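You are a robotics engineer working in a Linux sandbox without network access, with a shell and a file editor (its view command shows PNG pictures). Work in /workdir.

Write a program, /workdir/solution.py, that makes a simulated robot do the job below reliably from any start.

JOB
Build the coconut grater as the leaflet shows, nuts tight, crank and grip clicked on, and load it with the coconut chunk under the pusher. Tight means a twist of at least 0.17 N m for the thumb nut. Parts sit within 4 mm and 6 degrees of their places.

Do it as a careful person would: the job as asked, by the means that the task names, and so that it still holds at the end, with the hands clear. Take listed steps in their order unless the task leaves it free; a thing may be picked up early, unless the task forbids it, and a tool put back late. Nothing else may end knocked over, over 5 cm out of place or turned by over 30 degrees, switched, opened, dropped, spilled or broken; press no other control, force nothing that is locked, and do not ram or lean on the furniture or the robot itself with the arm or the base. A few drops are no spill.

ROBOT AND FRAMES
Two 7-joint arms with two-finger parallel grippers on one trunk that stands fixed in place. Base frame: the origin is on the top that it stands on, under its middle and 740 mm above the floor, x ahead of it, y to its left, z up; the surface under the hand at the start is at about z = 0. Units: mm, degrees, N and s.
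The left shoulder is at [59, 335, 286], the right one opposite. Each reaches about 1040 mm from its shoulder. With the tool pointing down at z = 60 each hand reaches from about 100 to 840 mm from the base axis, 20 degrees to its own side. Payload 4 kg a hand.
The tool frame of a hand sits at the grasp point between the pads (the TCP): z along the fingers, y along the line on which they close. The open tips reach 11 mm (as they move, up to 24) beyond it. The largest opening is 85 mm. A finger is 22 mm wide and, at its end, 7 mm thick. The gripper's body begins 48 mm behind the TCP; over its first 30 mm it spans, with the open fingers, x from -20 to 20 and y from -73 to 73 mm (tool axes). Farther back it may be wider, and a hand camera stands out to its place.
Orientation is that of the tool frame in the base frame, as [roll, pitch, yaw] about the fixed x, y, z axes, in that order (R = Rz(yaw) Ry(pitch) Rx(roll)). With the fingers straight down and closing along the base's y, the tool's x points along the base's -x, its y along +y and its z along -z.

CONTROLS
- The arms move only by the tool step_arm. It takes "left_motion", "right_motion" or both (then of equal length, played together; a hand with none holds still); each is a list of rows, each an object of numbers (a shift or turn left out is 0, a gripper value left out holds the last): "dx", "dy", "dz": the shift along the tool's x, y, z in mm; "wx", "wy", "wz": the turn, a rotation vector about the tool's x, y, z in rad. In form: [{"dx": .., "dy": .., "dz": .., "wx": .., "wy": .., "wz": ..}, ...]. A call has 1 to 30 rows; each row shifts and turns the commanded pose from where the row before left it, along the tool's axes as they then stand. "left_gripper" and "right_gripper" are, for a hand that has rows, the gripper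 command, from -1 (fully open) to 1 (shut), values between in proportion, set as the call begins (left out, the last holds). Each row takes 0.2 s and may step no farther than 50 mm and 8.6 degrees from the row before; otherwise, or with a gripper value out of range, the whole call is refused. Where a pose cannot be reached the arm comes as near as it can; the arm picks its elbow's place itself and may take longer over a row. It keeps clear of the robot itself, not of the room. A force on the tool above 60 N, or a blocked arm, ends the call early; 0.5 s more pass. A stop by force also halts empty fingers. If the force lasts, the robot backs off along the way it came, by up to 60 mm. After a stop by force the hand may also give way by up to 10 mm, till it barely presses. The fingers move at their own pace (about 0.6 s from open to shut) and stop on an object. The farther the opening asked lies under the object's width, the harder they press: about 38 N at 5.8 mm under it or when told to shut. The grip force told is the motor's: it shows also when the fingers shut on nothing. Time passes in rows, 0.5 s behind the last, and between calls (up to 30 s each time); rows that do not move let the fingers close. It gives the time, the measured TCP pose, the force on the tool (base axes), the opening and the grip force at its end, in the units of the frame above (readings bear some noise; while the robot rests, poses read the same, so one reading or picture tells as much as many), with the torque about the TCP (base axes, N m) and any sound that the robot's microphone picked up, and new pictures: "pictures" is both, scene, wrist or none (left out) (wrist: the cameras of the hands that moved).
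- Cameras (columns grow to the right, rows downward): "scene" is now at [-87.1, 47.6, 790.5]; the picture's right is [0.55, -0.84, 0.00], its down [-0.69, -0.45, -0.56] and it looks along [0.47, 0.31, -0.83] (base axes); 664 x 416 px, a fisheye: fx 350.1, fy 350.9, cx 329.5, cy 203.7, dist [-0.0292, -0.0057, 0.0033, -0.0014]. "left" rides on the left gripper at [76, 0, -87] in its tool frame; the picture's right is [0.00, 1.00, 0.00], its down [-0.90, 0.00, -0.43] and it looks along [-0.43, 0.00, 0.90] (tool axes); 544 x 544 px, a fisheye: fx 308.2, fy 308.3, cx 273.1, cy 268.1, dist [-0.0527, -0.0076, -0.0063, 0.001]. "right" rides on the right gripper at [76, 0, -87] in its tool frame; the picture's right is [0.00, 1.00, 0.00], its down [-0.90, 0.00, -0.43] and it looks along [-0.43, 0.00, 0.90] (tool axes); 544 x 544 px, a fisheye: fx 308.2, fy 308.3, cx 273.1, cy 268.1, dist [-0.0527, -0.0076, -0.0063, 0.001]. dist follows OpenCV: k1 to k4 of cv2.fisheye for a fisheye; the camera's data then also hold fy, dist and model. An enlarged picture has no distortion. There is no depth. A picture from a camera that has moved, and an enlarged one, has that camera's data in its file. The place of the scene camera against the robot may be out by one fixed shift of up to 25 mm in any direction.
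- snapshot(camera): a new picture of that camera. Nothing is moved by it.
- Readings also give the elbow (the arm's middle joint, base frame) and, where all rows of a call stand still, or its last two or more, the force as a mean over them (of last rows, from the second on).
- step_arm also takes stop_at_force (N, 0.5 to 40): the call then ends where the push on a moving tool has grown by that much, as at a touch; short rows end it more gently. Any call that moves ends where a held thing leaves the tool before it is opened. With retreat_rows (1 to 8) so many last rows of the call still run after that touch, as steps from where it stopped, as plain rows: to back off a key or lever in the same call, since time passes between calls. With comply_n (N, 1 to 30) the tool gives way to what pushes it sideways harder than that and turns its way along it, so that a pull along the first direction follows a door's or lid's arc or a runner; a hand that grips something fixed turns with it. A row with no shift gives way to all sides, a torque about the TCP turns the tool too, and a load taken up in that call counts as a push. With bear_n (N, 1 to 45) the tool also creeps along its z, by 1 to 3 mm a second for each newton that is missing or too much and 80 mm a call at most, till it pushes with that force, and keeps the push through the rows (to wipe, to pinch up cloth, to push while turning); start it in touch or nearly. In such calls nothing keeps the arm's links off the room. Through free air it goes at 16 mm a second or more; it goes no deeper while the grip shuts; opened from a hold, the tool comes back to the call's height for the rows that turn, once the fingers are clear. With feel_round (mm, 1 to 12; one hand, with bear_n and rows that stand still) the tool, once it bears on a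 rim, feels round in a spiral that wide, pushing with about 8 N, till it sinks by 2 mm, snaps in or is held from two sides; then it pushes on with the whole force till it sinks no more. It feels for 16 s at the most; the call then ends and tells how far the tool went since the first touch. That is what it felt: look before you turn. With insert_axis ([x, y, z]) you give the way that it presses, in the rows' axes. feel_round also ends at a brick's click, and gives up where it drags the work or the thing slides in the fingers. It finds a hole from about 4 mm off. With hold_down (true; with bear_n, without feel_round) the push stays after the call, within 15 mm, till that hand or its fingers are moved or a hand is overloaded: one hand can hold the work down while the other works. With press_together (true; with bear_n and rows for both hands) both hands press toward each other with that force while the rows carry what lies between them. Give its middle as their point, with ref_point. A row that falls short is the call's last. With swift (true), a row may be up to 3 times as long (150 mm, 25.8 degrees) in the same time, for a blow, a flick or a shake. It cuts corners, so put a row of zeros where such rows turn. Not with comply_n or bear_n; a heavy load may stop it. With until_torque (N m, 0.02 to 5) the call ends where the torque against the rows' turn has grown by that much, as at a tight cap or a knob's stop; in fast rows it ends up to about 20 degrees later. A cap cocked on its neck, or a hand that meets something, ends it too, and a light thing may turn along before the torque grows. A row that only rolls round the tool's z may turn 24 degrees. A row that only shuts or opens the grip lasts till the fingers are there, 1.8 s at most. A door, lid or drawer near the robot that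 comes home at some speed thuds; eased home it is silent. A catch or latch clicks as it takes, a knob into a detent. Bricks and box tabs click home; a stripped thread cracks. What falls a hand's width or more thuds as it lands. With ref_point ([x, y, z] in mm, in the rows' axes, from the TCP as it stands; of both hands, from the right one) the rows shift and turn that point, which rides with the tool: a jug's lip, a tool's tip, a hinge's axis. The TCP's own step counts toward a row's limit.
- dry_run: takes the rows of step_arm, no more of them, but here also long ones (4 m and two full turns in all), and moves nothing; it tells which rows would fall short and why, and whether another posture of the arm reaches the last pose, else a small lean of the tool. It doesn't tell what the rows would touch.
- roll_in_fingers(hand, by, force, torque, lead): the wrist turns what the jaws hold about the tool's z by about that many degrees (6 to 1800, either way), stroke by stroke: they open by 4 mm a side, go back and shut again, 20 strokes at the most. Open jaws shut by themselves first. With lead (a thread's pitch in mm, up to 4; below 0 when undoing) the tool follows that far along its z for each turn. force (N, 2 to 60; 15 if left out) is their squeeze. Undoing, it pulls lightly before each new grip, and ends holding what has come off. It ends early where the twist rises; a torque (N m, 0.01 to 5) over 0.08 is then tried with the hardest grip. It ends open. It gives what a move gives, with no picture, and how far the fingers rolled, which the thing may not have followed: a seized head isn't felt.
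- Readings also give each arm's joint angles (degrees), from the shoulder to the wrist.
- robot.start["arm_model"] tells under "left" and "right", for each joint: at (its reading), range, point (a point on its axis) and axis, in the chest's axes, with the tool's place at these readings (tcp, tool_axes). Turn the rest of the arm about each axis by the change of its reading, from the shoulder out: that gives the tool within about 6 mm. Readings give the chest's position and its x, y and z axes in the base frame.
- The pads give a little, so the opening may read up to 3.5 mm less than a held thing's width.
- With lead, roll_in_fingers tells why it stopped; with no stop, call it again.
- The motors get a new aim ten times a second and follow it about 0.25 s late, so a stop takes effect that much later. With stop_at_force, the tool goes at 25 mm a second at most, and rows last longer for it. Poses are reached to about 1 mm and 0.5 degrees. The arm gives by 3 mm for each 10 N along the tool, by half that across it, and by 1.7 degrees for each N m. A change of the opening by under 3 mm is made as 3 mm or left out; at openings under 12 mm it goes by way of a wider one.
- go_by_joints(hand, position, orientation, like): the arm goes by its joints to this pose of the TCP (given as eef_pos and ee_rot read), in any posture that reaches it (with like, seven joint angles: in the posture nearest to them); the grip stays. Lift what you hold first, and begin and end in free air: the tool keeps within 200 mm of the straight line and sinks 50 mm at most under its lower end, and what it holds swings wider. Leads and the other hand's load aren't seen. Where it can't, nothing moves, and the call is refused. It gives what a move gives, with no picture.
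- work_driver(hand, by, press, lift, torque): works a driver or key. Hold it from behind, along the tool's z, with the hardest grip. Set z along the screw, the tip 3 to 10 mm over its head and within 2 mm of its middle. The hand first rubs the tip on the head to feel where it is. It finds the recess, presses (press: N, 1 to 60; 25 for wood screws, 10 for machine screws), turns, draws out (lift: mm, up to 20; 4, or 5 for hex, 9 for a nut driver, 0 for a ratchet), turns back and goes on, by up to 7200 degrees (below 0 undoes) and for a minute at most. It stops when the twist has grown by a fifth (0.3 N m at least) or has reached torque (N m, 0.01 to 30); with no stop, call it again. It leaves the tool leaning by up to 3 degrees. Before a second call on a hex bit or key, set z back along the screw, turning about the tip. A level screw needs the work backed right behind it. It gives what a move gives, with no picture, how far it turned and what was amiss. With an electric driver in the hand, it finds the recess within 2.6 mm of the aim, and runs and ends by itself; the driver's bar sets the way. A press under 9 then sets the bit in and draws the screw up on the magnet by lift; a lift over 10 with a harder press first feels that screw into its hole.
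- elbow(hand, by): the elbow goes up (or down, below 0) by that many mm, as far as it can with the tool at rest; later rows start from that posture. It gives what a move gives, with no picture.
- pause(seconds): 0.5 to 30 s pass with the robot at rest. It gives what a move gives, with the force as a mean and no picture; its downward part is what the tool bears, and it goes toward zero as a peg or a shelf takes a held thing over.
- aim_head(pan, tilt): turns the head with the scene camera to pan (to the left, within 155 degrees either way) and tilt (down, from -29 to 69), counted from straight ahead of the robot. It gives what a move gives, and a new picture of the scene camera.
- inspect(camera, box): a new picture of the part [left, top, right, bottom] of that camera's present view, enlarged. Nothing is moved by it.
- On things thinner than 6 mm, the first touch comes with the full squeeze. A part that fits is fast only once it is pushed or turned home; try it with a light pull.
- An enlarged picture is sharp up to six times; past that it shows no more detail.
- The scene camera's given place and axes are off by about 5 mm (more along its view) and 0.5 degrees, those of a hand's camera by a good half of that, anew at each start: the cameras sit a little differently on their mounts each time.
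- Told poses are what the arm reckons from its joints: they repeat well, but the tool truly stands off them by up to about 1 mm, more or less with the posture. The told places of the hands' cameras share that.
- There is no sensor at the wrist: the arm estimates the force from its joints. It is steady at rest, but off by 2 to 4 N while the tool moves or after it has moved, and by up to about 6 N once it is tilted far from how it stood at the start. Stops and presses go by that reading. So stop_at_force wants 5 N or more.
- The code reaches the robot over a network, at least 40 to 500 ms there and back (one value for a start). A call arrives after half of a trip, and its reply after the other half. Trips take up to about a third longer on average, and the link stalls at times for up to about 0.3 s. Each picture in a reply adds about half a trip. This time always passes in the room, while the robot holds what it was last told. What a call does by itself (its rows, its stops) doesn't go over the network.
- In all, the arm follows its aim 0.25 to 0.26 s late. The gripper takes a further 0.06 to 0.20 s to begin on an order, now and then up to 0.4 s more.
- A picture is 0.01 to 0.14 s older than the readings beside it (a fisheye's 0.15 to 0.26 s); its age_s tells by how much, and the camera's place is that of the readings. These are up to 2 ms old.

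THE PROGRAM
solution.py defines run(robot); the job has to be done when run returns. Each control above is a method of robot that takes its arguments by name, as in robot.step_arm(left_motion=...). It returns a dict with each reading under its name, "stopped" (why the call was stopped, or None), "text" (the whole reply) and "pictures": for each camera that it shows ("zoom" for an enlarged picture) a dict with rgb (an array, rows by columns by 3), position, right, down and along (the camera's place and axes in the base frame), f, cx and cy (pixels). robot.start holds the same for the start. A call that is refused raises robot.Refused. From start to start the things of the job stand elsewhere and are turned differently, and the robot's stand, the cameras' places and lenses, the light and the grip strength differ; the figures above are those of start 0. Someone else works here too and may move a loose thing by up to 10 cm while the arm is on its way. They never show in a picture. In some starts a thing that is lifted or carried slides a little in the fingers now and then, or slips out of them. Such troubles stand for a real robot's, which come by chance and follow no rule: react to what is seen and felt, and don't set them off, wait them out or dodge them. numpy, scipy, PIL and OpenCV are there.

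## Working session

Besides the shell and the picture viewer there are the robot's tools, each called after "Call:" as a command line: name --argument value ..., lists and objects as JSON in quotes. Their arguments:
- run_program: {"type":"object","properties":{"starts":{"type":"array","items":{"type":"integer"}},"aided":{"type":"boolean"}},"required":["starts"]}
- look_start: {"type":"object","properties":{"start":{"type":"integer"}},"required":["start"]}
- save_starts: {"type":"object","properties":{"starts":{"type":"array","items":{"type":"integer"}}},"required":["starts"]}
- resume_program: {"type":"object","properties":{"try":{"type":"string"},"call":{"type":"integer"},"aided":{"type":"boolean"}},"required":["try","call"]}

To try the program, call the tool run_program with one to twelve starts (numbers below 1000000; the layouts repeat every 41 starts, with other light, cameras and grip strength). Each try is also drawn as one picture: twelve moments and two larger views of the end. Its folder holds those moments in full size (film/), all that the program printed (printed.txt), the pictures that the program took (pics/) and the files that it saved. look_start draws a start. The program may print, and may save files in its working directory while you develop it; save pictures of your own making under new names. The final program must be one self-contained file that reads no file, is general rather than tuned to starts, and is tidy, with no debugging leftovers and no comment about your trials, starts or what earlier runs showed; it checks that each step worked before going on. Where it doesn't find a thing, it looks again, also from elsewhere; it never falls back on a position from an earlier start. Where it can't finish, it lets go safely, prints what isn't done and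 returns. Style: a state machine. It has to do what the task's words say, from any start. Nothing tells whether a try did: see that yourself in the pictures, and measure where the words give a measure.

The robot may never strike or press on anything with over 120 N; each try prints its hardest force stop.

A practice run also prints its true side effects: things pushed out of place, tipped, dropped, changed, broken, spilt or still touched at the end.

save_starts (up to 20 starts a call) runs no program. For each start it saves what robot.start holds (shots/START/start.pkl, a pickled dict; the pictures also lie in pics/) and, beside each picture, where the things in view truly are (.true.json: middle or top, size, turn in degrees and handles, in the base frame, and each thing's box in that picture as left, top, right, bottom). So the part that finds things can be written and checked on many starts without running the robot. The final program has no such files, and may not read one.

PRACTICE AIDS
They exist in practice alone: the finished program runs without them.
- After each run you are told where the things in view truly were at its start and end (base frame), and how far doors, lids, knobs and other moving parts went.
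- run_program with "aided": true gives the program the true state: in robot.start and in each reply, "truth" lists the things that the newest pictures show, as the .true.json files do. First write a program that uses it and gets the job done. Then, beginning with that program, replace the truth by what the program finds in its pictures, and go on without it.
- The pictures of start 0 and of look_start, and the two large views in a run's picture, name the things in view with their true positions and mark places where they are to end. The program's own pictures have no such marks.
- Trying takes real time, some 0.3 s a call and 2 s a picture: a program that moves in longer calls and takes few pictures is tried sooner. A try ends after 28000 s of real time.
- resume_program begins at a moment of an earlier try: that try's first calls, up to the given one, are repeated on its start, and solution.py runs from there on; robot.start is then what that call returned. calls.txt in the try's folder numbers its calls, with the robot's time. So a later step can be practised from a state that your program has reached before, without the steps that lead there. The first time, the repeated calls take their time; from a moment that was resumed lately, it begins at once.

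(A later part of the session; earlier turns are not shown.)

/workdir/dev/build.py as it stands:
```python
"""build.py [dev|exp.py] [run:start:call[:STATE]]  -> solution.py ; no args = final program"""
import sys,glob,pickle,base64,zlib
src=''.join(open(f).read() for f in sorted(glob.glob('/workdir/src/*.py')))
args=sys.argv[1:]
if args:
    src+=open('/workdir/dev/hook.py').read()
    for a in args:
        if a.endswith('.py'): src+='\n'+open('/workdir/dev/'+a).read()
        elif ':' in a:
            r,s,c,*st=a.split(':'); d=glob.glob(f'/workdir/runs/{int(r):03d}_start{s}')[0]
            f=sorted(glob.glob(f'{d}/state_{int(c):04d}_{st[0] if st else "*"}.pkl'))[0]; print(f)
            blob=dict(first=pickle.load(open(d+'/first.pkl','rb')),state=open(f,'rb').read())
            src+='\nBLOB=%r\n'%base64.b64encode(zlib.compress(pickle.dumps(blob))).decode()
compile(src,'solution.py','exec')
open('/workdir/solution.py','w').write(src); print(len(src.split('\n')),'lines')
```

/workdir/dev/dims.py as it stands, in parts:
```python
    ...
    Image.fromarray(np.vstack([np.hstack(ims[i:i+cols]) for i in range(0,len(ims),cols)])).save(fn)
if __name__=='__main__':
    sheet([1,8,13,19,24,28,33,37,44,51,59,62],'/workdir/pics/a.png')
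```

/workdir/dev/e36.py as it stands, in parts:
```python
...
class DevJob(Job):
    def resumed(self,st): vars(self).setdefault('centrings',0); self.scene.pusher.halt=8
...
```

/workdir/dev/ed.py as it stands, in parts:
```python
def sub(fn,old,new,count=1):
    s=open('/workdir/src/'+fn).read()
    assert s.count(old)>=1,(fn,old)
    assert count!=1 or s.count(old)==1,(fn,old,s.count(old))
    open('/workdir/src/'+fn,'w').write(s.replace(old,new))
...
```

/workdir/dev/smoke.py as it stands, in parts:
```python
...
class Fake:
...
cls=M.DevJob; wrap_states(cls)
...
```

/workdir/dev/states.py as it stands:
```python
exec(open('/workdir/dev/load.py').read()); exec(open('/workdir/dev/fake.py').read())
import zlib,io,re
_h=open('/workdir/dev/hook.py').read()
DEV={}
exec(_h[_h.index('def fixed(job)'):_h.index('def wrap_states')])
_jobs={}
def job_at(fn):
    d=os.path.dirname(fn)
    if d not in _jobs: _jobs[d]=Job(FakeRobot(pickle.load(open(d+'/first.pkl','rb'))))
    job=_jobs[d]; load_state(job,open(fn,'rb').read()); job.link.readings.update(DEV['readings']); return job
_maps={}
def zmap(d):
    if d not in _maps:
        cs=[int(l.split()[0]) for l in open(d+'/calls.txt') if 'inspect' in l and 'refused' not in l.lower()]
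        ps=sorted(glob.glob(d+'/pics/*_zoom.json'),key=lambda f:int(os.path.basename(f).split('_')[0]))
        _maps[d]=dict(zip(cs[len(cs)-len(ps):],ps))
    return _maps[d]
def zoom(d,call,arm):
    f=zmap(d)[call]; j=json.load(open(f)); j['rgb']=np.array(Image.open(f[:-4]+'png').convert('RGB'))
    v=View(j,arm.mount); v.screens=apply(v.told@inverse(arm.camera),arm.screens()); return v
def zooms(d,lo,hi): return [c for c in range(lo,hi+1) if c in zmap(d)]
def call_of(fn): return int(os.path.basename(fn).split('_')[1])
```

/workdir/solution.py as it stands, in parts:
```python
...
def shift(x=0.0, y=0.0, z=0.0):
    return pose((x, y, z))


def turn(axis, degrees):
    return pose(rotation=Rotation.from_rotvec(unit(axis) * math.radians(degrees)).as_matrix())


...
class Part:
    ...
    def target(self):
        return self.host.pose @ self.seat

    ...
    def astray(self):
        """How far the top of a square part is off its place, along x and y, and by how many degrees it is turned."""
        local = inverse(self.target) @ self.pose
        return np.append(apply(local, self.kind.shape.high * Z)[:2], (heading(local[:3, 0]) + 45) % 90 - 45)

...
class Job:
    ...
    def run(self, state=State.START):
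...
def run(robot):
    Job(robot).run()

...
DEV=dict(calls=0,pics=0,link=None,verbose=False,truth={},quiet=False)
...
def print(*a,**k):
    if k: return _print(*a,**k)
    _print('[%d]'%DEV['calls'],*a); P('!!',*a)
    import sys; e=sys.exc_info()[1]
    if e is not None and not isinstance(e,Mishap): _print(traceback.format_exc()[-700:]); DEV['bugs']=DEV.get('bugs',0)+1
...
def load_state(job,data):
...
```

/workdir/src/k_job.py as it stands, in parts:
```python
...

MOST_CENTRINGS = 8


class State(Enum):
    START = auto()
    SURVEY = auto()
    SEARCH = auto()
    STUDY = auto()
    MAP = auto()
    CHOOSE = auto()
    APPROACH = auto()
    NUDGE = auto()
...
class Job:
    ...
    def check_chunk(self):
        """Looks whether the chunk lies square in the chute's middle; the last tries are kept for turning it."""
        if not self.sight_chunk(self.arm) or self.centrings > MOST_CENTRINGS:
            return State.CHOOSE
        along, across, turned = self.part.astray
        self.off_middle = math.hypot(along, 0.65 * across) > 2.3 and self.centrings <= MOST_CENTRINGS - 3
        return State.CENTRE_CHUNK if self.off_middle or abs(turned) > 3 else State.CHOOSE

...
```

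```bash
cd /workdir; grep -n "def paced" -A8 src/*.py; grep -n "MOST_MISHAPS" src/k_job.py; tail -25 dev/smoke.py | cut -c1-220
```

```text
src/f_arm.py:33:def paced(A, B, stride):
src/f_arm.py-34-    count = math.ceil(max(gap(A, B)[0] / stride, gap(A, B)[1] / 3, 1e-3))
src/f_arm.py-35-    return between(A, B, np.arange(1, count + 1) / count)
src/f_arm.py-36-
src/f_arm.py-37-
src/f_arm.py-38-class Arm:
src/f_arm.py-39-    def __init__(self, link, side):
src/f_arm.py-40-        self.link, self.side = link, side
src/f_arm.py-41-        self.chain = Chain(link.readings, side)
41:    MOST_MISHAPS = 30
61:                excess = self.mishaps - self.MOST_MISHAPS
421:        fitting = grasp.fitting and firm and part.misses < 4 and self.scene.base.known and self.mishaps < self.MOST_MISHAPS
446:        return State.CHOOSE if self.mishaps < self.MOST_MISHAPS and part.moves < MOST_MOVES else State.FINISH
706:        return State.CHOOSE if self.mishaps < self.MOST_MISHAPS else State.FINISH
    def reply(s,**k): return {**s.r,'text':'','stopped':None,**k}
    def put(s,h,T): s.r[h+'_eef_pos']=T[:3,3].tolist(); s.r[h+'_ee_rot']=Rotation.from_matrix(T[:3,:3]).as_euler('xyz',degrees=True).tolist()
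    def step_arm(s,**a):
        for h in('left','right'):
            if h+'_motion' not in a: continue
            assert 1<=len(a[h+'_motion'])<=30; json.dumps(a)
            T=pose(s.r[h+'_eef_pos'],Rotation.from_euler('xyz',s.r[h+'_ee_rot'],degrees=True).as_matrix())
            for row in a[h+'_motion']:
                t=np.array(list(row.values())); assert np.linalg.norm(t[:3])<=50 and np.degrees(np.linalg.norm(t[3:]))<=8.6,t
                T=T@from_twist(t)
            s.put(h,T)
            if h+'_gripper' in a: s.r[h+'_grip_width']=(1-a[h+'_gripper'])*42.5
        return s.reply()
    def go_by_joints(s,hand,position,orientation,like): s.r.update({hand+'_eef_pos':position,hand+'_ee_rot':orientation,hand+'_joint angles':like}); return s.reply()
    def snapshot(s,camera): return s.reply()
    def inspect(s,camera,box):
        arm=DEV['job'].arms[camera=='right']; eye=(arm.tool@arm.camera)[:3,3]
        f,j=min(zooms,key=lambda z:np.linalg.norm(z[1]['position']-eye))
        return s.reply(pictures={'zoom':{**j,'rgb':np.array(Image.open(f[:-4]+'png'))}})
cls=M.DevJob; wrap_states(cls)
for name,stop in(('state_0605_CHOOSE.pkl','GRASP'),('state_0628_INSERT.pkl','DONE')):
    robot=Fake(); job=cls(robot); DEV['job']=job; DEV['link']=job.link
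    st=load_state(job,open(D+'/'+name,'rb').read()); robot.r=dict(DEV['readings']); job.link.readings.update(robot.r); job.resumed(st)
    DEV['stop']=lambda j,s:s.name==stop
    job.run(st)
```

```bash
cd /workdir; cat > /tmp/edit.py <<'EOF'
exec(open('/workdir/dev/ed.py').read())
sub('k_job.py',"MOST_CENTRINGS = 8\n\n\nclass State(Enum):","class State(Enum):")
sub('k_job.py',"    MOST_MISHAPS = 30\n","    MOST_MISHAPS = 30\n    MOST_CENTRINGS = 8\n")
sub('k_job.py',"> MOST_CENTRINGS","> self.MOST_CENTRINGS")
sub('k_job.py',"<= MOST_CENTRINGS","<= self.MOST_CENTRINGS")
EOF
python3 /tmp/edit.py; python3 dev/build.py dev e36.py && timeout 200 python3 dev/smoke.py 2>&1 | tail -3; grep -h "CK see\|CENTRE" log.txt 2>/dev/null | tail -20 | cut -c1-120; python3 dev/build.py; python3 -m pyflakes solution.py 2>&1 | head; python3 -c "import ast;ast.parse(open('solution.py').read())"; cp solution.py dev/solution_v22.py; cp -r src src_v22; diff dev/solution_v21.py solution.py; md5sum solution.py
```

```text
3465 lines
[675] Not done: pusher
[649] The grater is built and loaded.
3252 lines
python3.13: No module named pyflakes
2572a2573
>     MOST_CENTRINGS = 8
2582a2584
>         self.off_middle = False
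2731c2733
<         """Bears lightly on the chunk and draws it toward its place, twisting it to and fro so that it slides.
---
>         """Bears lightly on the chunk and turns it square; to draw it along, twists it to and fro so that it slides.
2732a2735
>         A chunk that has tipped onto its edge is just pressed level; each new try draws a little farther.
2736,2737c2739,2744
<         start = np.clip(astray / 2, -3.5, 3.5)
<         end = np.clip(start - astray - np.clip(astray, -1, 1) * (1, 1, 0), -5.5, 5.5)
---
>         start = np.clip(astray * (0.7, 0.5, 0.5), (-3.5, -2.5, -9), (3.5, 2.5, 9))
>         across = 0.6 if abs(astray[1]) > 6 else -0.8 - 0.2 * self.centrings
>         if self.off_middle:
>             end = start * (-0.45, max(across, -1.6), -1)
>         else:
>             end = start * (1, 1, -1.2) - 3 * np.sign(start[2]) * Z
2742a2750
>         arm.aim = arm.tool
2747,2748c2755,2756
<         twists = np.linspace(3.5, 1.5, 16) * np.tile((1, 0, -1, 0), 4)
<         stands = np.linspace(start, end, 17)[1:] + np.outer(twists, Z)
---
>         twists = self.off_middle * np.linspace(9, 5, 24) * np.sin(np.arange(1, 25) * np.pi / 4)
>         stands = np.linspace(start, end, 25)[1:] + np.outer(twists, Z)
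3174,3178c3182,3187
<         """Looks whether the chunk has landed in the chute's middle; once drawn there it may still tip across the drum."""
<         allowed = (1.5, 2.5 if self.centrings == 1 else np.inf, 2.5)
<         if self.sight_chunk(self.arm) and (np.abs(self.part.astray) > allowed).any() and self.centrings < 4:
<             return State.CENTRE_CHUNK
<         return State.CHOOSE
---
>         """Looks whether the chunk lies square in the chute's middle; the last tries are kept for turning it."""
>         if not self.sight_chunk(self.arm) or self.centrings > self.MOST_CENTRINGS:
>             return State.CHOOSE
>         along, across, turned = self.part.astray
>         self.off_middle = math.hypot(along, 0.65 * across) > 2.3 and self.centrings <= self.MOST_CENTRINGS - 3
>         return State.CENTRE_CHUNK if self.off_middle or abs(turned) > 3 else State.CHOOSE
8c5b7cfc1a6cdb4ab6f63356d678f11f  solution.py
```

```bash
cd /workdir; python3 dev/build.py dev e36.py; python3 - <<'EOF' 2>&1 | tail -12
s=open('dev/smoke.py').read()
s=s[:s.index("for name,stop in")]+'''
robot=Fake(); job=cls(robot); DEV['job']=job; DEV['link']=job.link
st=load_state(job,open(D+'/state_0605_CHOOSE.pkl','rb').read()); robot.r=dict(DEV['readings']); job.link.readings.update(robot.r); job.resumed(st)
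seq=iter([(-5,-7,25),(4,5,-20),(0,0,-30),(0,0,4),(3,0,0),(3,3,9),(3,3,-9),(3,3,9),(3,3,9),(0,0,0)])
def sight(arm):
    x,y,t=next(seq); c=job.scene.chunk; c.pose=c.target@shift(x,y,0)@turn(Z,t); print('see',job.centrings,job.off_middle,c.astray.round(1)); return True
job.sight_chunk=sight
DEV['stop']=lambda j,s:s.name=='GRASP'
job.run(st); print(job.mishaps)
'''
exec(compile(s,'smoke','exec'),{'__file__':'/workdir/dev/smoke.py','__name__':'__main__'})
EOF
cd /workdir; python3 dev/build.py; md5sum solution.py dev/solution_v22.py
```

```text
3465 lines
  File "<string>", line 3359, in save_state
_pickle.PicklingError: Can't pickle <function sight at 0x7fc8e019dee0>: attribute lookup sight on __main__ failed

[605] finish: Can't pickle <function sight at 0x7fc8e019dee0>: attribute lookup sight on __main__ failed
Traceback (most recent call last):
  File "<string>", line 2589, in run
  File "<string>", line 3382, in g
  File "<string>", line 3359, in save_state
_pickle.PicklingError: Can't pickle <function sight at 0x7fc8e019dee0>: attribute lookup sight on __main__ failed

[605] Not done: pusher
[605] 37
3252 lines
8c5b7cfc1a6cdb4ab6f63356d678f11f  solution.py
8c5b7cfc1a6cdb4ab6f63356d678f11f  dev/solution_v22.py
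```

```bash
cd /workdir; python3 dev/build.py dev e36.py; python3 - <<'EOF' 2>&1 | grep -v "CHUNK" | tail -14
s=open('dev/smoke.py').read()
s=s[:s.index("for name,stop in")]+'''
robot=Fake(); job=cls(robot); DEV['job']=job; DEV['link']=job.link
st=load_state(job,open(D+'/state_0605_CHOOSE.pkl','rb').read()); robot.r=dict(DEV['readings']); job.link.readings.update(robot.r); job.resumed(st)
seq=iter([(-5,-7,25),(4,5,-20),(0,0,-30),(0,0,4),(3,0,0),(3,3,9),(3,3,-9),(3,3,9),(3,3,9),(0,0,0)])
def sight(self,arm):
    x,y,t=next(seq); c=job.scene.chunk; c.pose=c.target@shift(x,y,0)@turn(Z,t); print('see',job.centrings,job.off_middle,c.astray.round(1)); return True
cls.sight_chunk=sight
DEV['stop']=lambda j,s:s.name=='GRASP'
job.run(st); print(job.mishaps)
'''
exec(compile(s,'smoke','exec'),{'__file__':'/workdir/dev/smoke.py','__name__':'__main__'})
EOF
cd /workdir; python3 dev/build.py; md5sum solution.py dev/solution_v22.py
```

```text
3465 lines
[607] see 1 False [-5. -7. 25.]
[619] see 2 True [  4.   5. -20.]
[631] see 3 True [  0.  -0. -30.]
[643] see 4 False [ 0. -0.  4.]
[655] see 5 False [ 3. -0.  0.]
[667] see 6 True [3. 3. 9.]
[679] see 7 False [ 3.  3. -9.]
[691] see 8 False [3. 3. 9.]
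[703] see 9 False [3. 3. 9.]
[705] Not done: pusher
[705] 1
3252 lines
8c5b7cfc1a6cdb4ab6f63356d678f11f  solution.py
8c5b7cfc1a6cdb4ab6f63356d678f11f  dev/solution_v22.py
```

Call:
run_program --starts '[612,613,614,615,616,617,618,619,620,621,622,623]'

```text
start 612: the program ran to its end; ended at 1499 s after 649 calls; force stops 0; side effects: none; picture: runs/084_start612/film.png
truly, at the start (base frame, mm): green grater base middle [382.0, 160.0, 23.0], turned -2.0 degrees; white catch bowl middle [473.0, 419.0, 21.0], turned 179.0 degrees; square post middle [390.0, 47.0, 51.0], turned -75.0 degrees; lock pin middle [191.0, 271.0, 9.0], turned -18.0 degrees; drum cradle middle [363.0, 288.0, 35.0], turned -94.0 degrees; grater drum middle [389.0, -100.0, 46.0], turned 163.0 degrees; feed hood middle [235.0, 393.0, 39.0], turned -98.0 degrees; coconut chunk middle [354.0, 414.0, 12.0], turned -64.0 degrees; wooden pusher middle [184.0, -143.0, 35.0], turned 104.0 degrees; thumb nut middle [257.0, -56.0, 12.0], turned -86.0 degrees; thumb nut middle [359.0, -11.0, 12.0], turned 9.0 degrees; grater crank middle [466.0, -15.0, 11.0], turned -69.0 degrees; crank grip middle [138.0, -46.0, 11.0], turned -45.0 degrees; coconut grater leaflet middle [663.0, 164.0, 133.0], turned -88.0 degrees; rusty cone middle [450.0, -220.0, 26.0], turned -90.0 degrees; brass top nut middle [380.0, -220.0, 11.0], turned -90.0 degrees
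truly, at the end (base frame, mm): green grater base middle [382.0, 160.0, 23.0], turned -2.0 degrees; white catch bowl middle [350.0, 161.0, 37.0], turned 145.0 degrees; square post middle [422.0, 158.0, 67.0], turned -2.0 degrees; lock pin middle [422.0, 149.0, 32.0], turned -3.0 degrees; drum cradle middle [422.0, 158.0, 136.0], turned -2.0 degrees; grater drum middle [434.0, 157.0, 151.0], turned -92.0 degrees; feed hood middle [423.0, 157.0, 190.0], turned -2.0 degrees; wooden pusher middle [424.0, 156.0, 234.0], turned 178.0 degrees; thumb nut middle [420.0, 102.0, 171.0], turned -72.0 degrees; thumb nut middle [424.0, 214.0, 171.0], turned 126.0 degrees; grater crank middle [482.0, 156.0, 118.0], turned 98.0 degrees; crank grip middle [498.0, 155.0, 83.0], turned -92.0 degrees
The grater is built and loaded.

start 613: the program ran to its end; ended at 1693 s after 847 calls; force stops 0; side effects: none; picture: runs/084_start613/film.png
truly, at the start (base frame, mm): green grater base middle [353.0, 148.0, 23.0], turned -87.0 degrees; white catch bowl middle [414.0, 416.0, 21.0], turned 145.0 degrees; square post middle [358.0, -42.0, 51.0], turned 76.0 degrees; lock pin middle [123.0, 125.0, 9.0], turned -129.0 degrees; drum cradle middle [239.0, 213.0, 35.0], turned 176.0 degrees; grater drum middle [345.0, 308.0, 46.0], turned 163.0 degrees; feed hood middle [222.0, 393.0, 39.0], turned 136.0 degrees; coconut chunk middle [136.0, 257.0, 12.0], turned 39.0 degrees; wooden pusher middle [119.0, 12.0, 35.0], turned 112.0 degrees; thumb nut middle [472.0, -18.0, 12.0], turned -152.0 degrees; thumb nut middle [460.0, 233.0, 12.0], turned -39.0 degrees; grater crank middle [356.0, -143.0, 11.0], turned 169.0 degrees; crank grip middle [146.0, 201.0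, 11.0], turned 14.0 degrees; coconut grater leaflet middle [610.0, 181.0, 133.0], turned -91.0 degrees; rusty cone middle [400.0, -220.0, 26.0], turned -90.0 degrees; brass top nut middle [330.0, -220.0, 11.0], turned -90.0 degrees
truly, at the end (base frame, mm): green grater base middle [353.0, 148.0, 23.0], turned -87.0 degrees; white catch bowl middle [351.0, 180.0, 37.0], turned -152.0 degrees; square post middle [355.0, 108.0, 67.0], turned 92.0 degrees; lock pin middle [345.0, 107.0, 32.0], turned -88.0 degrees; drum cradle middle [355.0, 108.0, 136.0], turned -88.0 degrees; grater drum middle [356.0, 94.0, 150.0], turned -178.0 degrees; feed hood middle [355.0, 107.0, 190.0], turned -88.0 degrees; coconut chunk middle [356.0, 106.0, 187.0], turned 5.0 degrees; wooden pusher middle [356.0, 106.0, 234.0], turned 2.0 degrees; thumb nut middle [299.0, 106.0, 171.0], turned -69.0 degrees; thumb nut middle [411.0, 111.0, 171.0], turned -31.0 degrees; grater crank middle [359.0, 46.0, 117.0], turned 5.0 degrees; crank grip middle [361.0, 30.0, 82.0], turned 2.0 degrees
insert: the drum cradle stopped 16 mm short of its seat
lift: the right arm did not get through (stopped in row 7 (right hand): the held thing left the tool; the commanded pose is now the measured one)
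grasp: the thumb nut is not where it was
lift: the right arm did not get through (stopped in row 6 (right hand): the held thing left the tool; the commanded pose is now the measured one)
The grater is built and loaded.

start 614: the program ran to its end; ended at 1305 s after 592 calls; force stops 0; side effects: none; picture: runs/084_start614/film.png
truly, at the start (base frame, mm): green grater base middle [454.0, 198.0, 23.0], turned -2.0 degrees; white catch bowl middle [476.0, 431.0, 21.0], turned 80.0 degrees; square post middle [487.0, 517.0, 51.0], turned -140.0 degrees; lock pin middle [250.0, 70.0, 9.0], turned 3.0 degrees; drum cradle middle [340.0, 369.0, 35.0], turned -101.0 degrees; grater drum middle [534.0, 87.0, 46.0], turned 106.0 degrees; feed hood middle [306.0, 473.0, 39.0], turned -83.0 degrees; coconut chunk middle [431.0, 83.0, 12.0], turned 38.0 degrees; wooden pusher middle [121.0, 221.0, 35.0], turned -158.0 degrees; thumb nut middle [283.0, 247.0, 12.0], turned -145.0 degrees; thumb nut middle [194.0, -100.0, 12.0], turned -3.0 degrees; grater crank middle [300.0, -8.0, 11.0], turned 89.0 degrees; crank grip middle [226.0, 172.0, 11.0], turned -18.0 degrees; brass top nut middle [380.0, -170.0, 11.0], turned -90.0 degrees; rusty cone middle [450.0, -170.0, 26.0], turned -90.0 degrees; scrap tin middle [260.0, -205.0, 11.0], turned -90.0 degrees
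truly, at the end (base frame, mm): green grater base middle [424.0, 193.0, 23.0], turned -23.0 degrees; white catch bowl middle [394.0, 207.0, 37.0], turned 176.0 degrees; square post middle [462.0, 178.0, 67.0], turned -23.0 degrees; lock pin middle [458.0, 169.0, 32.0], turned -23.0 degrees; drum cradle middle [348.0, -30.0, 38.0], turned 168.0 degrees; grater drum middle [361.0, -6.0, 40.0], turned 171.0 degrees; feed hood middle [397.0, 23.0, 34.0], turned 156.0 degrees; coconut chunk middle [497.0, -54.0, 12.0], turned 45.0 degrees; wooden pusher middle [121.0, 221.0, 35.0], turned -158.0 degrees; thumb nut middle [423.0, 380.0, 12.0], turned -115.0 degrees; thumb nut middle [414.0, -25.0, 16.0], turned 167.0 degrees; grater crank middle [243.0, 0.0, 11.0], turned 93.0 degrees; crank grip middle [226.0, 172.0, 11.0], turned -18.0 degrees
grasp: the feed hood is not where it was
insert: the feed hood stopped 13 mm short of its seat
insert: the feed hood stopped 13 mm short of its seat
insert: the feed hood stopped 13 mm short of its seat
insert: the feed hood stopped 13 mm short of its seat
insert: the thumb nut stopped 8 mm short of its seat
insert: the thumb nut stopped 8 mm short of its seat
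grasp: the thumb nut is not between the fingers
grasp: the left arm did not get through (it fell short)
grasp: the left arm did not get through (it fell short)
grasp: the left arm did not get through (it fell short)
grasp: the crank is not where it was
grasp: the crank is not where it was
Not done: thumb nut, thumb nut, crank, crank grip, coconut chunk, pusher

start 615: the program ran to its end; ended at 1588 s after 710 calls; force stops 0; side effects: none; picture: runs/084_start615/film.png
truly, at the start (base frame, mm): green grater base middle [435.0, 199.0, 23.0], turned -91.0 degrees; white catch bowl middle [437.0, 444.0, 21.0], turned -155.0 degrees; square post middle [529.0, 353.0, 51.0], turned 112.0 degrees; lock pin middle [160.0, 156.0, 9.0], turned 180.0 degrees; drum cradle middle [295.0, 297.0, 35.0], turned 20.0 degrees; grater drum middle [388.0, -48.0, 46.0], turned 17.0 degrees; feed hood middle [261.0, 448.0, 39.0], turned 123.0 degrees; coconut chunk middle [531.0, 202.0, 12.0], turned -72.0 degrees; wooden pusher middle [465.0, 2.0, 35.0], turned 171.0 degrees; thumb nut middle [304.0, -87.0, 12.0], turned -47.0 degrees; thumb nut middle [367.0, 57.0, 12.0], turned -145.0 degrees; grater crank middle [289.0, 26.0, 11.0], turned 54.0 degrees; crank grip middle [188.0, -9.0, 11.0], turned 24.0 degrees; rusty cone middle [450.0, -170.0, 26.0], turned -90.0 degrees; coconut grater leaflet middle [673.0, 203.0, 133.0], turned -90.0 degrees; brass top nut middle [380.0, -170.0, 11.0], turned -90.0 degrees
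truly, at the end (base frame, mm): green grater base middle [435.0, 200.0, 23.0], turned -91.0 degrees; white catch bowl middle [436.0, 233.0, 37.0], turned -156.0 degrees; square post middle [435.0, 159.0, 67.0], turned 89.0 degrees; lock pin middle [425.0, 160.0, 32.0], turned -92.0 degrees; drum cradle middle [435.0, 160.0, 136.0], turned -90.0 degrees; grater drum middle [435.0, 146.0, 150.0], turned 0.0 degrees; feed hood middle [434.0, 159.0, 190.0], turned -91.0 degrees; coconut chunk middle [436.0, 160.0, 187.0], turned -88.0 degrees; wooden pusher middle [436.0, 159.0, 234.0], turned -1.0 degrees; thumb nut middle [379.0, 160.0, 171.0], turned -153.0 degrees; thumb nut middle [491.0, 159.0, 171.0], turned -67.0 degrees; grater crank middle [435.0, 97.0, 117.0], turned 1.0 degrees; crank grip middle [436.0, 81.0, 82.0], turned -1.0 degrees
grasp: the crank grip is not where it was
carry: the right arm was stopped on its way (stopped (right hand): the held thing left the tool; the commanded pose is now the measured one)
carry: the right arm was stopped on its way (stopped (right hand): the held thing left the tool; the commanded pose is now the measured one)
lift: the left arm did not get through (stopped in row 8 (left hand): the held thing left the tool; the commanded pose is now the measured one)
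The grater is built and loaded.

start 616: the program ran to its end; ended at 1204 s after 616 calls; force stops 0; side effects: none; picture: runs/084_start616/film.png
truly, at the start (base frame, mm): green grater base middle [414.0, 63.0, 23.0], turned -166.0 degrees; white catch bowl middle [353.0, 243.0, 21.0], turned -175.0 degrees; square post middle [300.0, 346.0, 51.0], turned 13.0 degrees; lock pin middle [151.0, -42.0, 9.0], turned -177.0 degrees; drum cradle middle [181.0, 214.0, 35.0], turned 38.0 degrees; grater drum middle [355.0, -92.0, 46.0], turned -169.0 degrees; feed hood middle [245.0, 20.0, 39.0], turned -170.0 degrees; coconut chunk middle [250.0, 387.0, 12.0], turned 4.0 degrees; wooden pusher middle [123.0, -185.0, 35.0], turned -170.0 degrees; thumb nut middle [200.0, -121.0, 12.0], turned -80.0 degrees; thumb nut middle [471.0, -165.0, 12.0], turned -122.0 degrees; grater crank middle [384.0, -192.0, 11.0], turned -64.0 degrees; crank grip middle [456.0, 214.0, 11.0], turned 84.0 degrees; coconut grater leaflet middle [634.0, 130.0, 133.0], turned -90.0 degrees; rusty cone middle [400.0, -270.0, 26.0], turned -90.0 degrees; brass top nut middle [330.0, -270.0, 11.0], turned -90.0 degrees
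truly, at the end (base frame, mm): green grater base middle [414.0, 63.0, 23.0], turned -166.0 degrees; white catch bowl middle [445.0, 71.0, 37.0], turned -100.0 degrees; square post middle [375.0, 53.0, 67.0], turned 14.0 degrees; lock pin middle [373.0, 62.0, 32.0], turned -167.0 degrees; drum cradle middle [376.0, 53.0, 136.0], turned -166.0 degrees; grater drum middle [362.0, 49.0, 150.0], turned 103.0 degrees; feed hood middle [374.0, 53.0, 190.0], turned -166.0 degrees; coconut chunk middle [374.0, 53.0, 187.0], turned 13.0 degrees; wooden pusher middle [374.0, 51.0, 234.0], turned -166.0 degrees; thumb nut middle [362.0, 107.0, 171.0], turned -105.0 degrees; thumb nut middle [389.0, -2.0, 171.0], turned -67.0 degrees; grater crank middle [315.0, 37.0, 117.0], turned -42.0 degrees; crank grip middle [300.0, 33.0, 82.0], turned 107.0 degrees
The grater is built and loaded.

start 617: the program ran to its end; ended at 1513 s after 673 calls; force stops 0; side effects: none; picture: runs/084_start617/film.png
truly, at the start (base frame, mm): green grater base middle [335.0, 115.0, 23.0], turned -92.0 degrees; white catch bowl middle [425.0, 329.0, 21.0], turned 30.0 degrees; square post middle [245.0, -22.0, 51.0], turned -34.0 degrees; lock pin middle [158.0, 7.0, 9.0], turned 147.0 degrees; drum cradle middle [105.0, 190.0, 35.0], turned 75.0 degrees; grater drum middle [460.0, -39.0, 46.0], turned -50.0 degrees; feed hood middle [235.0, 392.0, 39.0], turned 115.0 degrees; coconut chunk middle [489.0, 81.0, 12.0], turned -65.0 degrees; wooden pusher middle [375.0, -30.0, 35.0], turned 86.0 degrees; thumb nut middle [213.0, 115.0, 12.0], turned -19.0 degrees; thumb nut middle [224.0, 185.0, 12.0], turned 85.0 degrees; grater crank middle [375.0, -136.0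, 11.0], turned -114.0 degrees; crank grip middle [463.0, 175.0, 11.0], turned -132.0 degrees; coconut grater leaflet middle [634.0, 130.0, 133.0], turned -90.0 degrees; rusty cone middle [400.0, -270.0, 26.0], turned -90.0 degrees; brass top nut middle [330.0, -270.0, 11.0], turned -90.0 degrees
truly, at the end (base frame, mm): green grater base middle [335.0, 115.0, 23.0], turned -92.0 degrees; white catch bowl middle [337.0, 147.0, 37.0], turned 122.0 degrees; square post middle [335.0, 76.0, 67.0], turned -92.0 degrees; lock pin middle [325.0, 75.0, 32.0], turned -91.0 degrees; drum cradle middle [335.0, 76.0, 136.0], turned -92.0 degrees; grater drum middle [334.0, 65.0, 151.0], turned -2.0 degrees; feed hood middle [334.0, 76.0, 190.0], turned -92.0 degrees; coconut chunk middle [336.0, 78.0, 187.0], turned -91.0 degrees; wooden pusher middle [335.0, 76.0, 234.0], turned 88.0 degrees; thumb nut middle [279.0, 78.0, 171.0], turned -155.0 degrees; thumb nut middle [391.0, 75.0, 171.0], turned 104.0 degrees; grater crank middle [333.0, 17.0, 118.0], turned -41.0 degrees; crank grip middle [333.0, 1.0, 83.0], turned 178.0 degrees
grasp: the catch bowl is not where it was
The grater is built and loaded.

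start 618: the program ran to its end; ended at 1546 s after 794 calls; force stops 0; side effects: none; picture: runs/084_start618/film.png
truly, at the start (base frame, mm): green grater base middle [420.0, 145.0, 23.0], turned -90.0 degrees; white catch bowl middle [493.0, 361.0, 21.0], turned -124.0 degrees; square post middle [298.0, 88.0, 51.0], turned -118.0 degrees; lock pin middle [106.0, 143.0, 9.0], turned -3.0 degrees; drum cradle middle [311.0, 272.0, 35.0], turned -175.0 degrees; grater drum middle [534.0, 248.0, 46.0], turned 112.0 degrees; feed hood middle [189.0, 371.0, 39.0], turned 55.0 degrees; coconut chunk middle [512.0, 83.0, 12.0], turned 102.0 degrees; wooden pusher middle [107.0, 62.0, 35.0], turned 68.0 degrees; thumb nut middle [292.0, 33.0, 12.0], turned 71.0 degrees; thumb nut middle [393.0, -141.0, 12.0], turned 166.0 degrees; grater crank middle [516.0, -9.0, 11.0], turned 177.0 degrees; crank grip middle [271.0, 160.0, 11.0], turned 88.0 degrees; coconut grater leaflet middle [684.0, 180.0, 133.0], turned -90.0 degrees; rusty cone middle [450.0, -220.0, 26.0], turned -90.0 degrees; brass top nut middle [380.0, -220.0, 11.0], turned -90.0 degrees
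truly, at the end (base frame, mm): green grater base middle [420.0, 145.0, 23.0], turned -90.0 degrees; white catch bowl middle [420.0, 178.0, 37.0], turned -94.0 degrees; square post middle [421.0, 105.0, 67.0], turned -89.0 degrees; lock pin middle [411.0, 105.0, 32.0], turned -90.0 degrees; drum cradle middle [421.0, 105.0, 136.0], turned -89.0 degrees; grater drum middle [421.0, 92.0, 150.0], turned -179.0 degrees; feed hood middle [420.0, 104.0, 190.0], turned -89.0 degrees; coconut chunk middle [421.0, 106.0, 187.0], turned 90.0 degrees; wooden pusher middle [420.0, 104.0, 234.0], turned -89.0 degrees; thumb nut middle [365.0, 104.0, 171.0], turned 37.0 degrees; thumb nut middle [477.0, 106.0, 171.0], turned 155.0 degrees; grater crank middle [420.0, 44.0, 117.0], turned 179.0 degrees; crank grip middle [419.0, 28.0, 82.0], turned 1.0 degrees
lift: the right arm did not get through (stopped in row 7 (right hand): the held thing left the tool; the commanded pose is now the measured one)
grasp: the lock pin is not where it was
lift: the right arm did not get through (stopped in row 6 (right hand): the held thing left the tool; the commanded pose is now the measured one)
insert: the feed hood stopped 15 mm short of its seat
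insert: the crank stopped 8 mm short of its seat
align: the crank has moved
align: the crank has moved
The grater is built and loaded.

start 619: the program ran to its end; ended at 1672 s after 747 calls; force stops 0; side effects: none; picture: runs/084_start619/film.png
truly, at the start (base frame, mm): green grater base middle [380.0, 103.0, 23.0], turned -99.0 degrees; white catch bowl middle [443.0, 368.0, 21.0], turned -52.0 degrees; square post middle [492.0, 186.0, 51.0], turned 59.0 degrees; lock pin middle [113.0, 11.0, 9.0], turned 125.0 degrees; drum cradle middle [220.0, 270.0, 35.0], turned -57.0 degrees; grater drum middle [477.0, -56.0, 46.0], turned 115.0 degrees; feed hood middle [295.0, 450.0, 39.0], turned 88.0 degrees; coconut chunk middle [386.0, 261.0, 12.0], turned -153.0 degrees; wooden pusher middle [198.0, 46.0, 35.0], turned 12.0 degrees; thumb nut middle [173.0, 109.0, 12.0], turned -69.0 degrees; thumb nut middle [272.0, -161.0, 12.0], turned -31.0 degrees; grater crank middle [362.0, -114.0, 11.0], turned 123.0 degrees; crank grip middle [194.0, -149.0, 11.0], turned 92.0 degrees; rusty cone middle [400.0, -220.0, 26.0], turned -90.0 degrees; brass top nut middle [330.0, -220.0, 11.0], turned -90.0 degrees; coconut grater leaflet middle [634.0, 180.0, 133.0], turned -90.0 degrees
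truly, at the end (base frame, mm): green grater base middle [380.0, 103.0, 23.0], turned -99.0 degrees; white catch bowl middle [386.0, 135.0, 37.0], turned -61.0 degrees; square post middle [374.0, 64.0, 67.0], turned 81.0 degrees; lock pin middle [365.0, 65.0, 32.0], turned -99.0 degrees; drum cradle middle [375.0, 64.0, 136.0], turned -100.0 degrees; grater drum middle [373.0, 53.0, 150.0], turned 170.0 degrees; feed hood middle [374.0, 64.0, 190.0], turned -99.0 degrees; coconut chunk middle [378.0, 67.0, 187.0], turned 174.0 degrees; wooden pusher middle [376.0, 64.0, 234.0], turned 81.0 degrees; thumb nut middle [320.0, 73.0, 171.0], turned 147.0 degrees; thumb nut middle [430.0, 55.0, 171.0], turned -76.0 degrees; grater crank middle [364.0, 6.0, 117.0], turned 165.0 degrees; crank grip middle [360.0, -10.0, 82.0], turned -62.0 degrees
The grater is built and loaded.

start 620: the program ran to its end; ended at 1497 s after 686 calls; force stops 0; side effects: none; picture: runs/084_start620/film.png
truly, at the start (base frame, mm): green grater base middle [420.0, 195.0, 23.0], turned -90.0 degrees; white catch bowl middle [487.0, 361.0, 21.0], turned 21.0 degrees; square post middle [405.0, 502.0, 51.0], turned -56.0 degrees; lock pin middle [301.0, 124.0, 9.0], turned -173.0 degrees; drum cradle middle [190.0, 253.0, 35.0], turned -67.0 degrees; grater drum middle [516.0, -3.0, 46.0], turned 48.0 degrees; feed hood middle [290.0, 453.0, 39.0], turned 58.0 degrees; coconut chunk middle [202.0, -18.0, 12.0], turned 89.0 degrees; wooden pusher middle [307.0, -49.0, 35.0], turned -53.0 degrees; thumb nut middle [140.0, 14.0, 12.0], turned 165.0 degrees; thumb nut middle [393.0, 36.0, 12.0], turned -42.0 degrees; grater crank middle [279.0, 26.0, 11.0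], turned -156.0 degrees; crank grip middle [524.0, 218.0, 11.0], turned -145.0 degrees; rusty cone middle [450.0, -170.0, 26.0], turned -90.0 degrees; brass top nut middle [380.0, -170.0, 11.0], turned -90.0 degrees; coconut grater leaflet middle [669.0, 260.0, 133.0], turned -92.0 degrees
truly, at the end (base frame, mm): green grater base middle [420.0, 195.0, 23.0], turned -90.0 degrees; white catch bowl middle [420.0, 226.0, 37.0], turned 52.0 degrees; square post middle [420.0, 155.0, 67.0], turned -89.0 degrees; lock pin middle [411.0, 155.0, 32.0], turned -89.0 degrees; drum cradle middle [420.0, 155.0, 136.0], turned -89.0 degrees; grater drum middle [420.0, 142.0, 151.0], turned -180.0 degrees; feed hood middle [419.0, 155.0, 190.0], turned -89.0 degrees; coconut chunk middle [420.0, 155.0, 187.0], turned 90.0 degrees; wooden pusher middle [421.0, 154.0, 234.0], turned 1.0 degrees; thumb nut middle [364.0, 155.0, 171.0], turned 154.0 degrees; thumb nut middle [476.0, 156.0, 171.0], turned 44.0 degrees; grater crank middle [421.0, 94.0, 118.0], turned 0.0 degrees; crank grip middle [422.0, 78.0, 83.0], turned -179.0 degrees
The grater is built and loaded.

start 621: the program ran to its end; ended at 1597 s after 738 calls; force stops 0; side effects: none; picture: runs/084_start621/film.png
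truly, at the start (base frame, mm): green grater base middle [482.0, 176.0, 23.0], turned -87.0 degrees; white catch bowl middle [434.0, 438.0, 21.0], turned -84.0 degrees; square post middle [322.0, 195.0, 51.0], turned 164.0 degrees; lock pin middle [240.0, 60.0, 9.0], turned 45.0 degrees; drum cradle middle [413.0, 336.0, 35.0], turned -86.0 degrees; grater drum middle [533.0, -13.0, 46.0], turned -34.0 degrees; feed hood middle [192.0, 428.0, 39.0], turned 64.0 degrees; coconut chunk middle [381.0, 31.0, 12.0], turned -48.0 degrees; wooden pusher middle [315.0, 85.0, 35.0], turned 164.0 degrees; thumb nut middle [179.0, 188.0, 12.0], turned 164.0 degrees; thumb nut middle [237.0, -80.0, 12.0], turned 52.0 degrees; grater crank middle [456.0, -69.0, 11.0], turned -99.0 degrees; crank grip middle [379.0, -104.0, 11.0], turned -162.0 degrees; rusty cone middle [450.0, -220.0, 26.0], turned -90.0 degrees; brass top nut middle [380.0, -220.0, 11.0], turned -90.0 degrees; coconut grater leaflet middle [684.0, 180.0, 133.0], turned -90.0 degrees
truly, at the end (base frame, mm): green grater base middle [482.0, 176.0, 23.0], turned -87.0 degrees; white catch bowl middle [482.0, 208.0, 37.0], turned -21.0 degrees; square post middle [485.0, 136.0, 67.0], turned -87.0 degrees; lock pin middle [475.0, 135.0, 32.0], turned -87.0 degrees; drum cradle middle [485.0, 136.0, 136.0], turned -87.0 degrees; grater drum middle [485.0, 123.0, 150.0], turned -177.0 degrees; feed hood middle [484.0, 135.0, 190.0], turned -87.0 degrees; wooden pusher middle [486.0, 134.0, 234.0], turned -177.0 degrees; thumb nut middle [429.0, 133.0, 171.0], turned 63.0 degrees; thumb nut middle [541.0, 139.0, 171.0], turned 159.0 degrees; grater crank middle [487.0, 75.0, 117.0], turned 177.0 degrees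; crank grip middle [487.0, 59.0, 82.0], turned 3.0 degrees
carry: the right arm was stopped on its way (stopped (right hand): the held thing left the tool; the commanded pose is now the measured one)
lift: the right arm did not get through (stopped in row 5 (right hand): the held thing left the tool; the commanded pose is now the measured one)
lift: the left arm did not get through (it fell short)
study: what was taken for the pusher is something else
The grater is built and loaded.

start 622: the program ran to its end; ended at 1490 s after 709 calls; force stops 0; side effects: none; picture: runs/084_start622/film.png
truly, at the start (base frame, mm): green grater base middle [424.0, 296.0, 23.0], turned -92.0 degrees; white catch bowl middle [346.0, 577.0, 21.0], turned -54.0 degrees; square post middle [263.0, 319.0, 51.0], turned -142.0 degrees; lock pin middle [363.0, 163.0, 9.0], turned 108.0 degrees; drum cradle middle [509.0, 527.0, 35.0], turned -155.0 degrees; grater drum middle [544.0, 339.0, 46.0], turned 85.0 degrees; feed hood middle [214.0, 467.0, 39.0], turned 153.0 degrees; coconut chunk middle [356.0, 463.0, 12.0], turned -132.0 degrees; wooden pusher middle [493.0, 126.0, 35.0], turned 88.0 degrees; thumb nut middle [385.0, -19.0, 12.0], turned 71.0 degrees; thumb nut middle [267.0, 185.0, 12.0], turned 80.0 degrees; grater crank middle [396.0, 81.0, 11.0], turned 9.0 degrees; crank grip middle [96.0, 115.0, 11.0], turned -63.0 degrees; brass top nut middle [380.0, -70.0, 11.0], turned -90.0 degrees; rusty cone middle [450.0, -70.0, 26.0], turned -90.0 degrees; pimento mill middle [400.0, -180.0, 81.0], turned -90.0 degrees
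truly, at the end (base frame, mm): green grater base middle [424.0, 296.0, 23.0], turned -92.0 degrees; white catch bowl middle [425.0, 328.0, 37.0], turned -92.0 degrees; square post middle [422.0, 256.0, 67.0], turned -92.0 degrees; lock pin middle [412.0, 256.0, 32.0], turned -92.0 degrees; drum cradle middle [423.0, 257.0, 136.0], turned -92.0 degrees; grater drum middle [422.0, 243.0, 151.0], turned 178.0 degrees; feed hood middle [422.0, 256.0, 190.0], turned -92.0 degrees; coconut chunk middle [418.0, 255.0, 188.0], turned -180.0 degrees; wooden pusher middle [420.0, 256.0, 234.0], turned 88.0 degrees; thumb nut middle [478.0, 255.0, 171.0], turned 8.0 degrees; thumb nut middle [367.0, 259.0, 171.0], turned 93.0 degrees; grater crank middle [421.0, 195.0, 117.0], turned 15.0 degrees; crank grip middle [421.0, 180.0, 82.0], turned -4.0 degrees
grasp: the catch bowl is not where it was
The grater is built and loaded.

start 623: the program ran to its end; ended at 1776 s after 734 calls; force stops 0; side effects: none; picture: runs/084_start623/film.png
truly, at the start (base frame, mm): green grater base middle [420.0, 145.0, 23.0], turned -90.0 degrees; white catch bowl middle [469.0, 404.0, 21.0], turned -120.0 degrees; square post middle [462.0, -20.0, 51.0], turned -162.0 degrees; lock pin middle [533.0, 126.0, 9.0], turned 145.0 degrees; drum cradle middle [107.0, 108.0, 35.0], turned -31.0 degrees; grater drum middle [258.0, 169.0, 46.0], turned 100.0 degrees; feed hood middle [264.0, 398.0, 39.0], turned -48.0 degrees; coconut chunk middle [248.0, -90.0, 12.0], turned -131.0 degrees; wooden pusher middle [342.0, -12.0, 35.0], turned -44.0 degrees; thumb nut middle [129.0, -20.0, 12.0], turned -110.0 degrees; thumb nut middle [304.0, 260.0, 12.0], turned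 -108.0 degrees; grater crank middle [447.0, -96.0, 11.0], turned -21.0 degrees; crank grip middle [181.0, -87.0, 11.0], turned 120.0 degrees; rusty cone middle [450.0, -220.0, 26.0], turned -90.0 degrees; brass top nut middle [380.0, -220.0, 11.0], turned -90.0 degrees; coconut grater leaflet middle [677.0, 160.0, 133.0], turned -90.0 degrees
truly, at the end (base frame, mm): green grater base middle [420.0, 145.0, 23.0], turned -90.0 degrees; white catch bowl middle [420.0, 176.0, 37.0], turned -90.0 degrees; square post middle [420.0, 105.0, 67.0], turned -91.0 degrees; lock pin middle [411.0, 105.0, 32.0], turned -89.0 degrees; drum cradle middle [421.0, 105.0, 136.0], turned -91.0 degrees; grater drum middle [420.0, 92.0, 151.0], turned -1.0 degrees; feed hood middle [420.0, 105.0, 190.0], turned -91.0 degrees; coconut chunk middle [424.0, 103.0, 188.0], turned -92.0 degrees; wooden pusher middle [422.0, 104.0, 234.0], turned -1.0 degrees; thumb nut middle [365.0, 106.0, 171.0], turned 174.0 degrees; thumb nut middle [477.0, 105.0, 171.0], turned -57.0 degrees; grater crank middle [419.0, 44.0, 117.0], turned 138.0 degrees; crank grip middle [418.0, 28.0, 82.0], turned -172.0 degrees
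grasp: the crank is not where it was
The grater is built and loaded.
```

```bash
cd /workdir; cat dev/t97.py; tail -60 runs/084_start623/calls.txt | cut -c1-150 | head -5
```

```text
exec(open('/workdir/dev/states.py').read())
D={543:((426,280,-79),(433,240)),555:((438,191,-105),(427,152)),602:((395,123,-84),(398,83)),604:((460,148,112),(445,186)),605:((421,105,-103),(412,65)),606:((370,195,-88),(370,155)),607:((0,0,5),(411,266)),608:((449,106,-80),(456,66)),609:((400,104,180),(359,105)),610:((415,163,90),(415,203)),611:((395,211,-93),(393,172))}
job=job_at(sorted(glob.glob('runs/075_start505/state_*_FINISH.pkl'))[0]); sc=job.scene; sc.pusher.lost=True; sc.pusher.fitted=False; ims=[]
for s,(b,h) in D.items():
    d='runs/077_start%d'%s; H=shift(*h,150.5)@turn(Z,b[2]); out=[]
    for call in sorted(zmap(d))[-32:]:
        f=zmap(d)[call]; j=json.load(open(f)); j['rgb']=np.array(Image.open(f[:-4]+'png').convert('RGB')); v=View(j,np.eye(4)); tool=v.told@inverse(job.arms[0].camera)
        if abs(tool[2,3]-272.5)>2.5 or abs(np.linalg.norm(tool[:2,3]-h)-70)>5 or tool[2,2]>-0.995: continue
        sc.base.pose=H@inverse(sc.hood.ideal)@sc.base.pose
        for p in sc.parts[1:]: p.pose=p.target
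        job.sight(v,sc.hood,sc.hood.pose,(4,4,2,0.7,0.7,2))
        class A: look=staticmethod(lambda *a:v)
        ok=job.sight_chunk(A); c=sc.chunk; L=inverse(c.target)@c.pose
        out.append('%d:%s %s t%.0f'%(call,'' if ok else '?',c.astray.round(1).tolist(),np.degrees(L[1,2])))
        if s in (602,604,606,543): ims.append(v.rgb)
    print(s,' | '.join(out),flush=True)
sheet(ims[:12],'pics/a.jpg',4,300)
675 1644.7 s step_arm
676 1645.2 s inspect
677 1648.1 s step_arm
678 1650.7 s step_arm
679 1651.9 s step_arm
```

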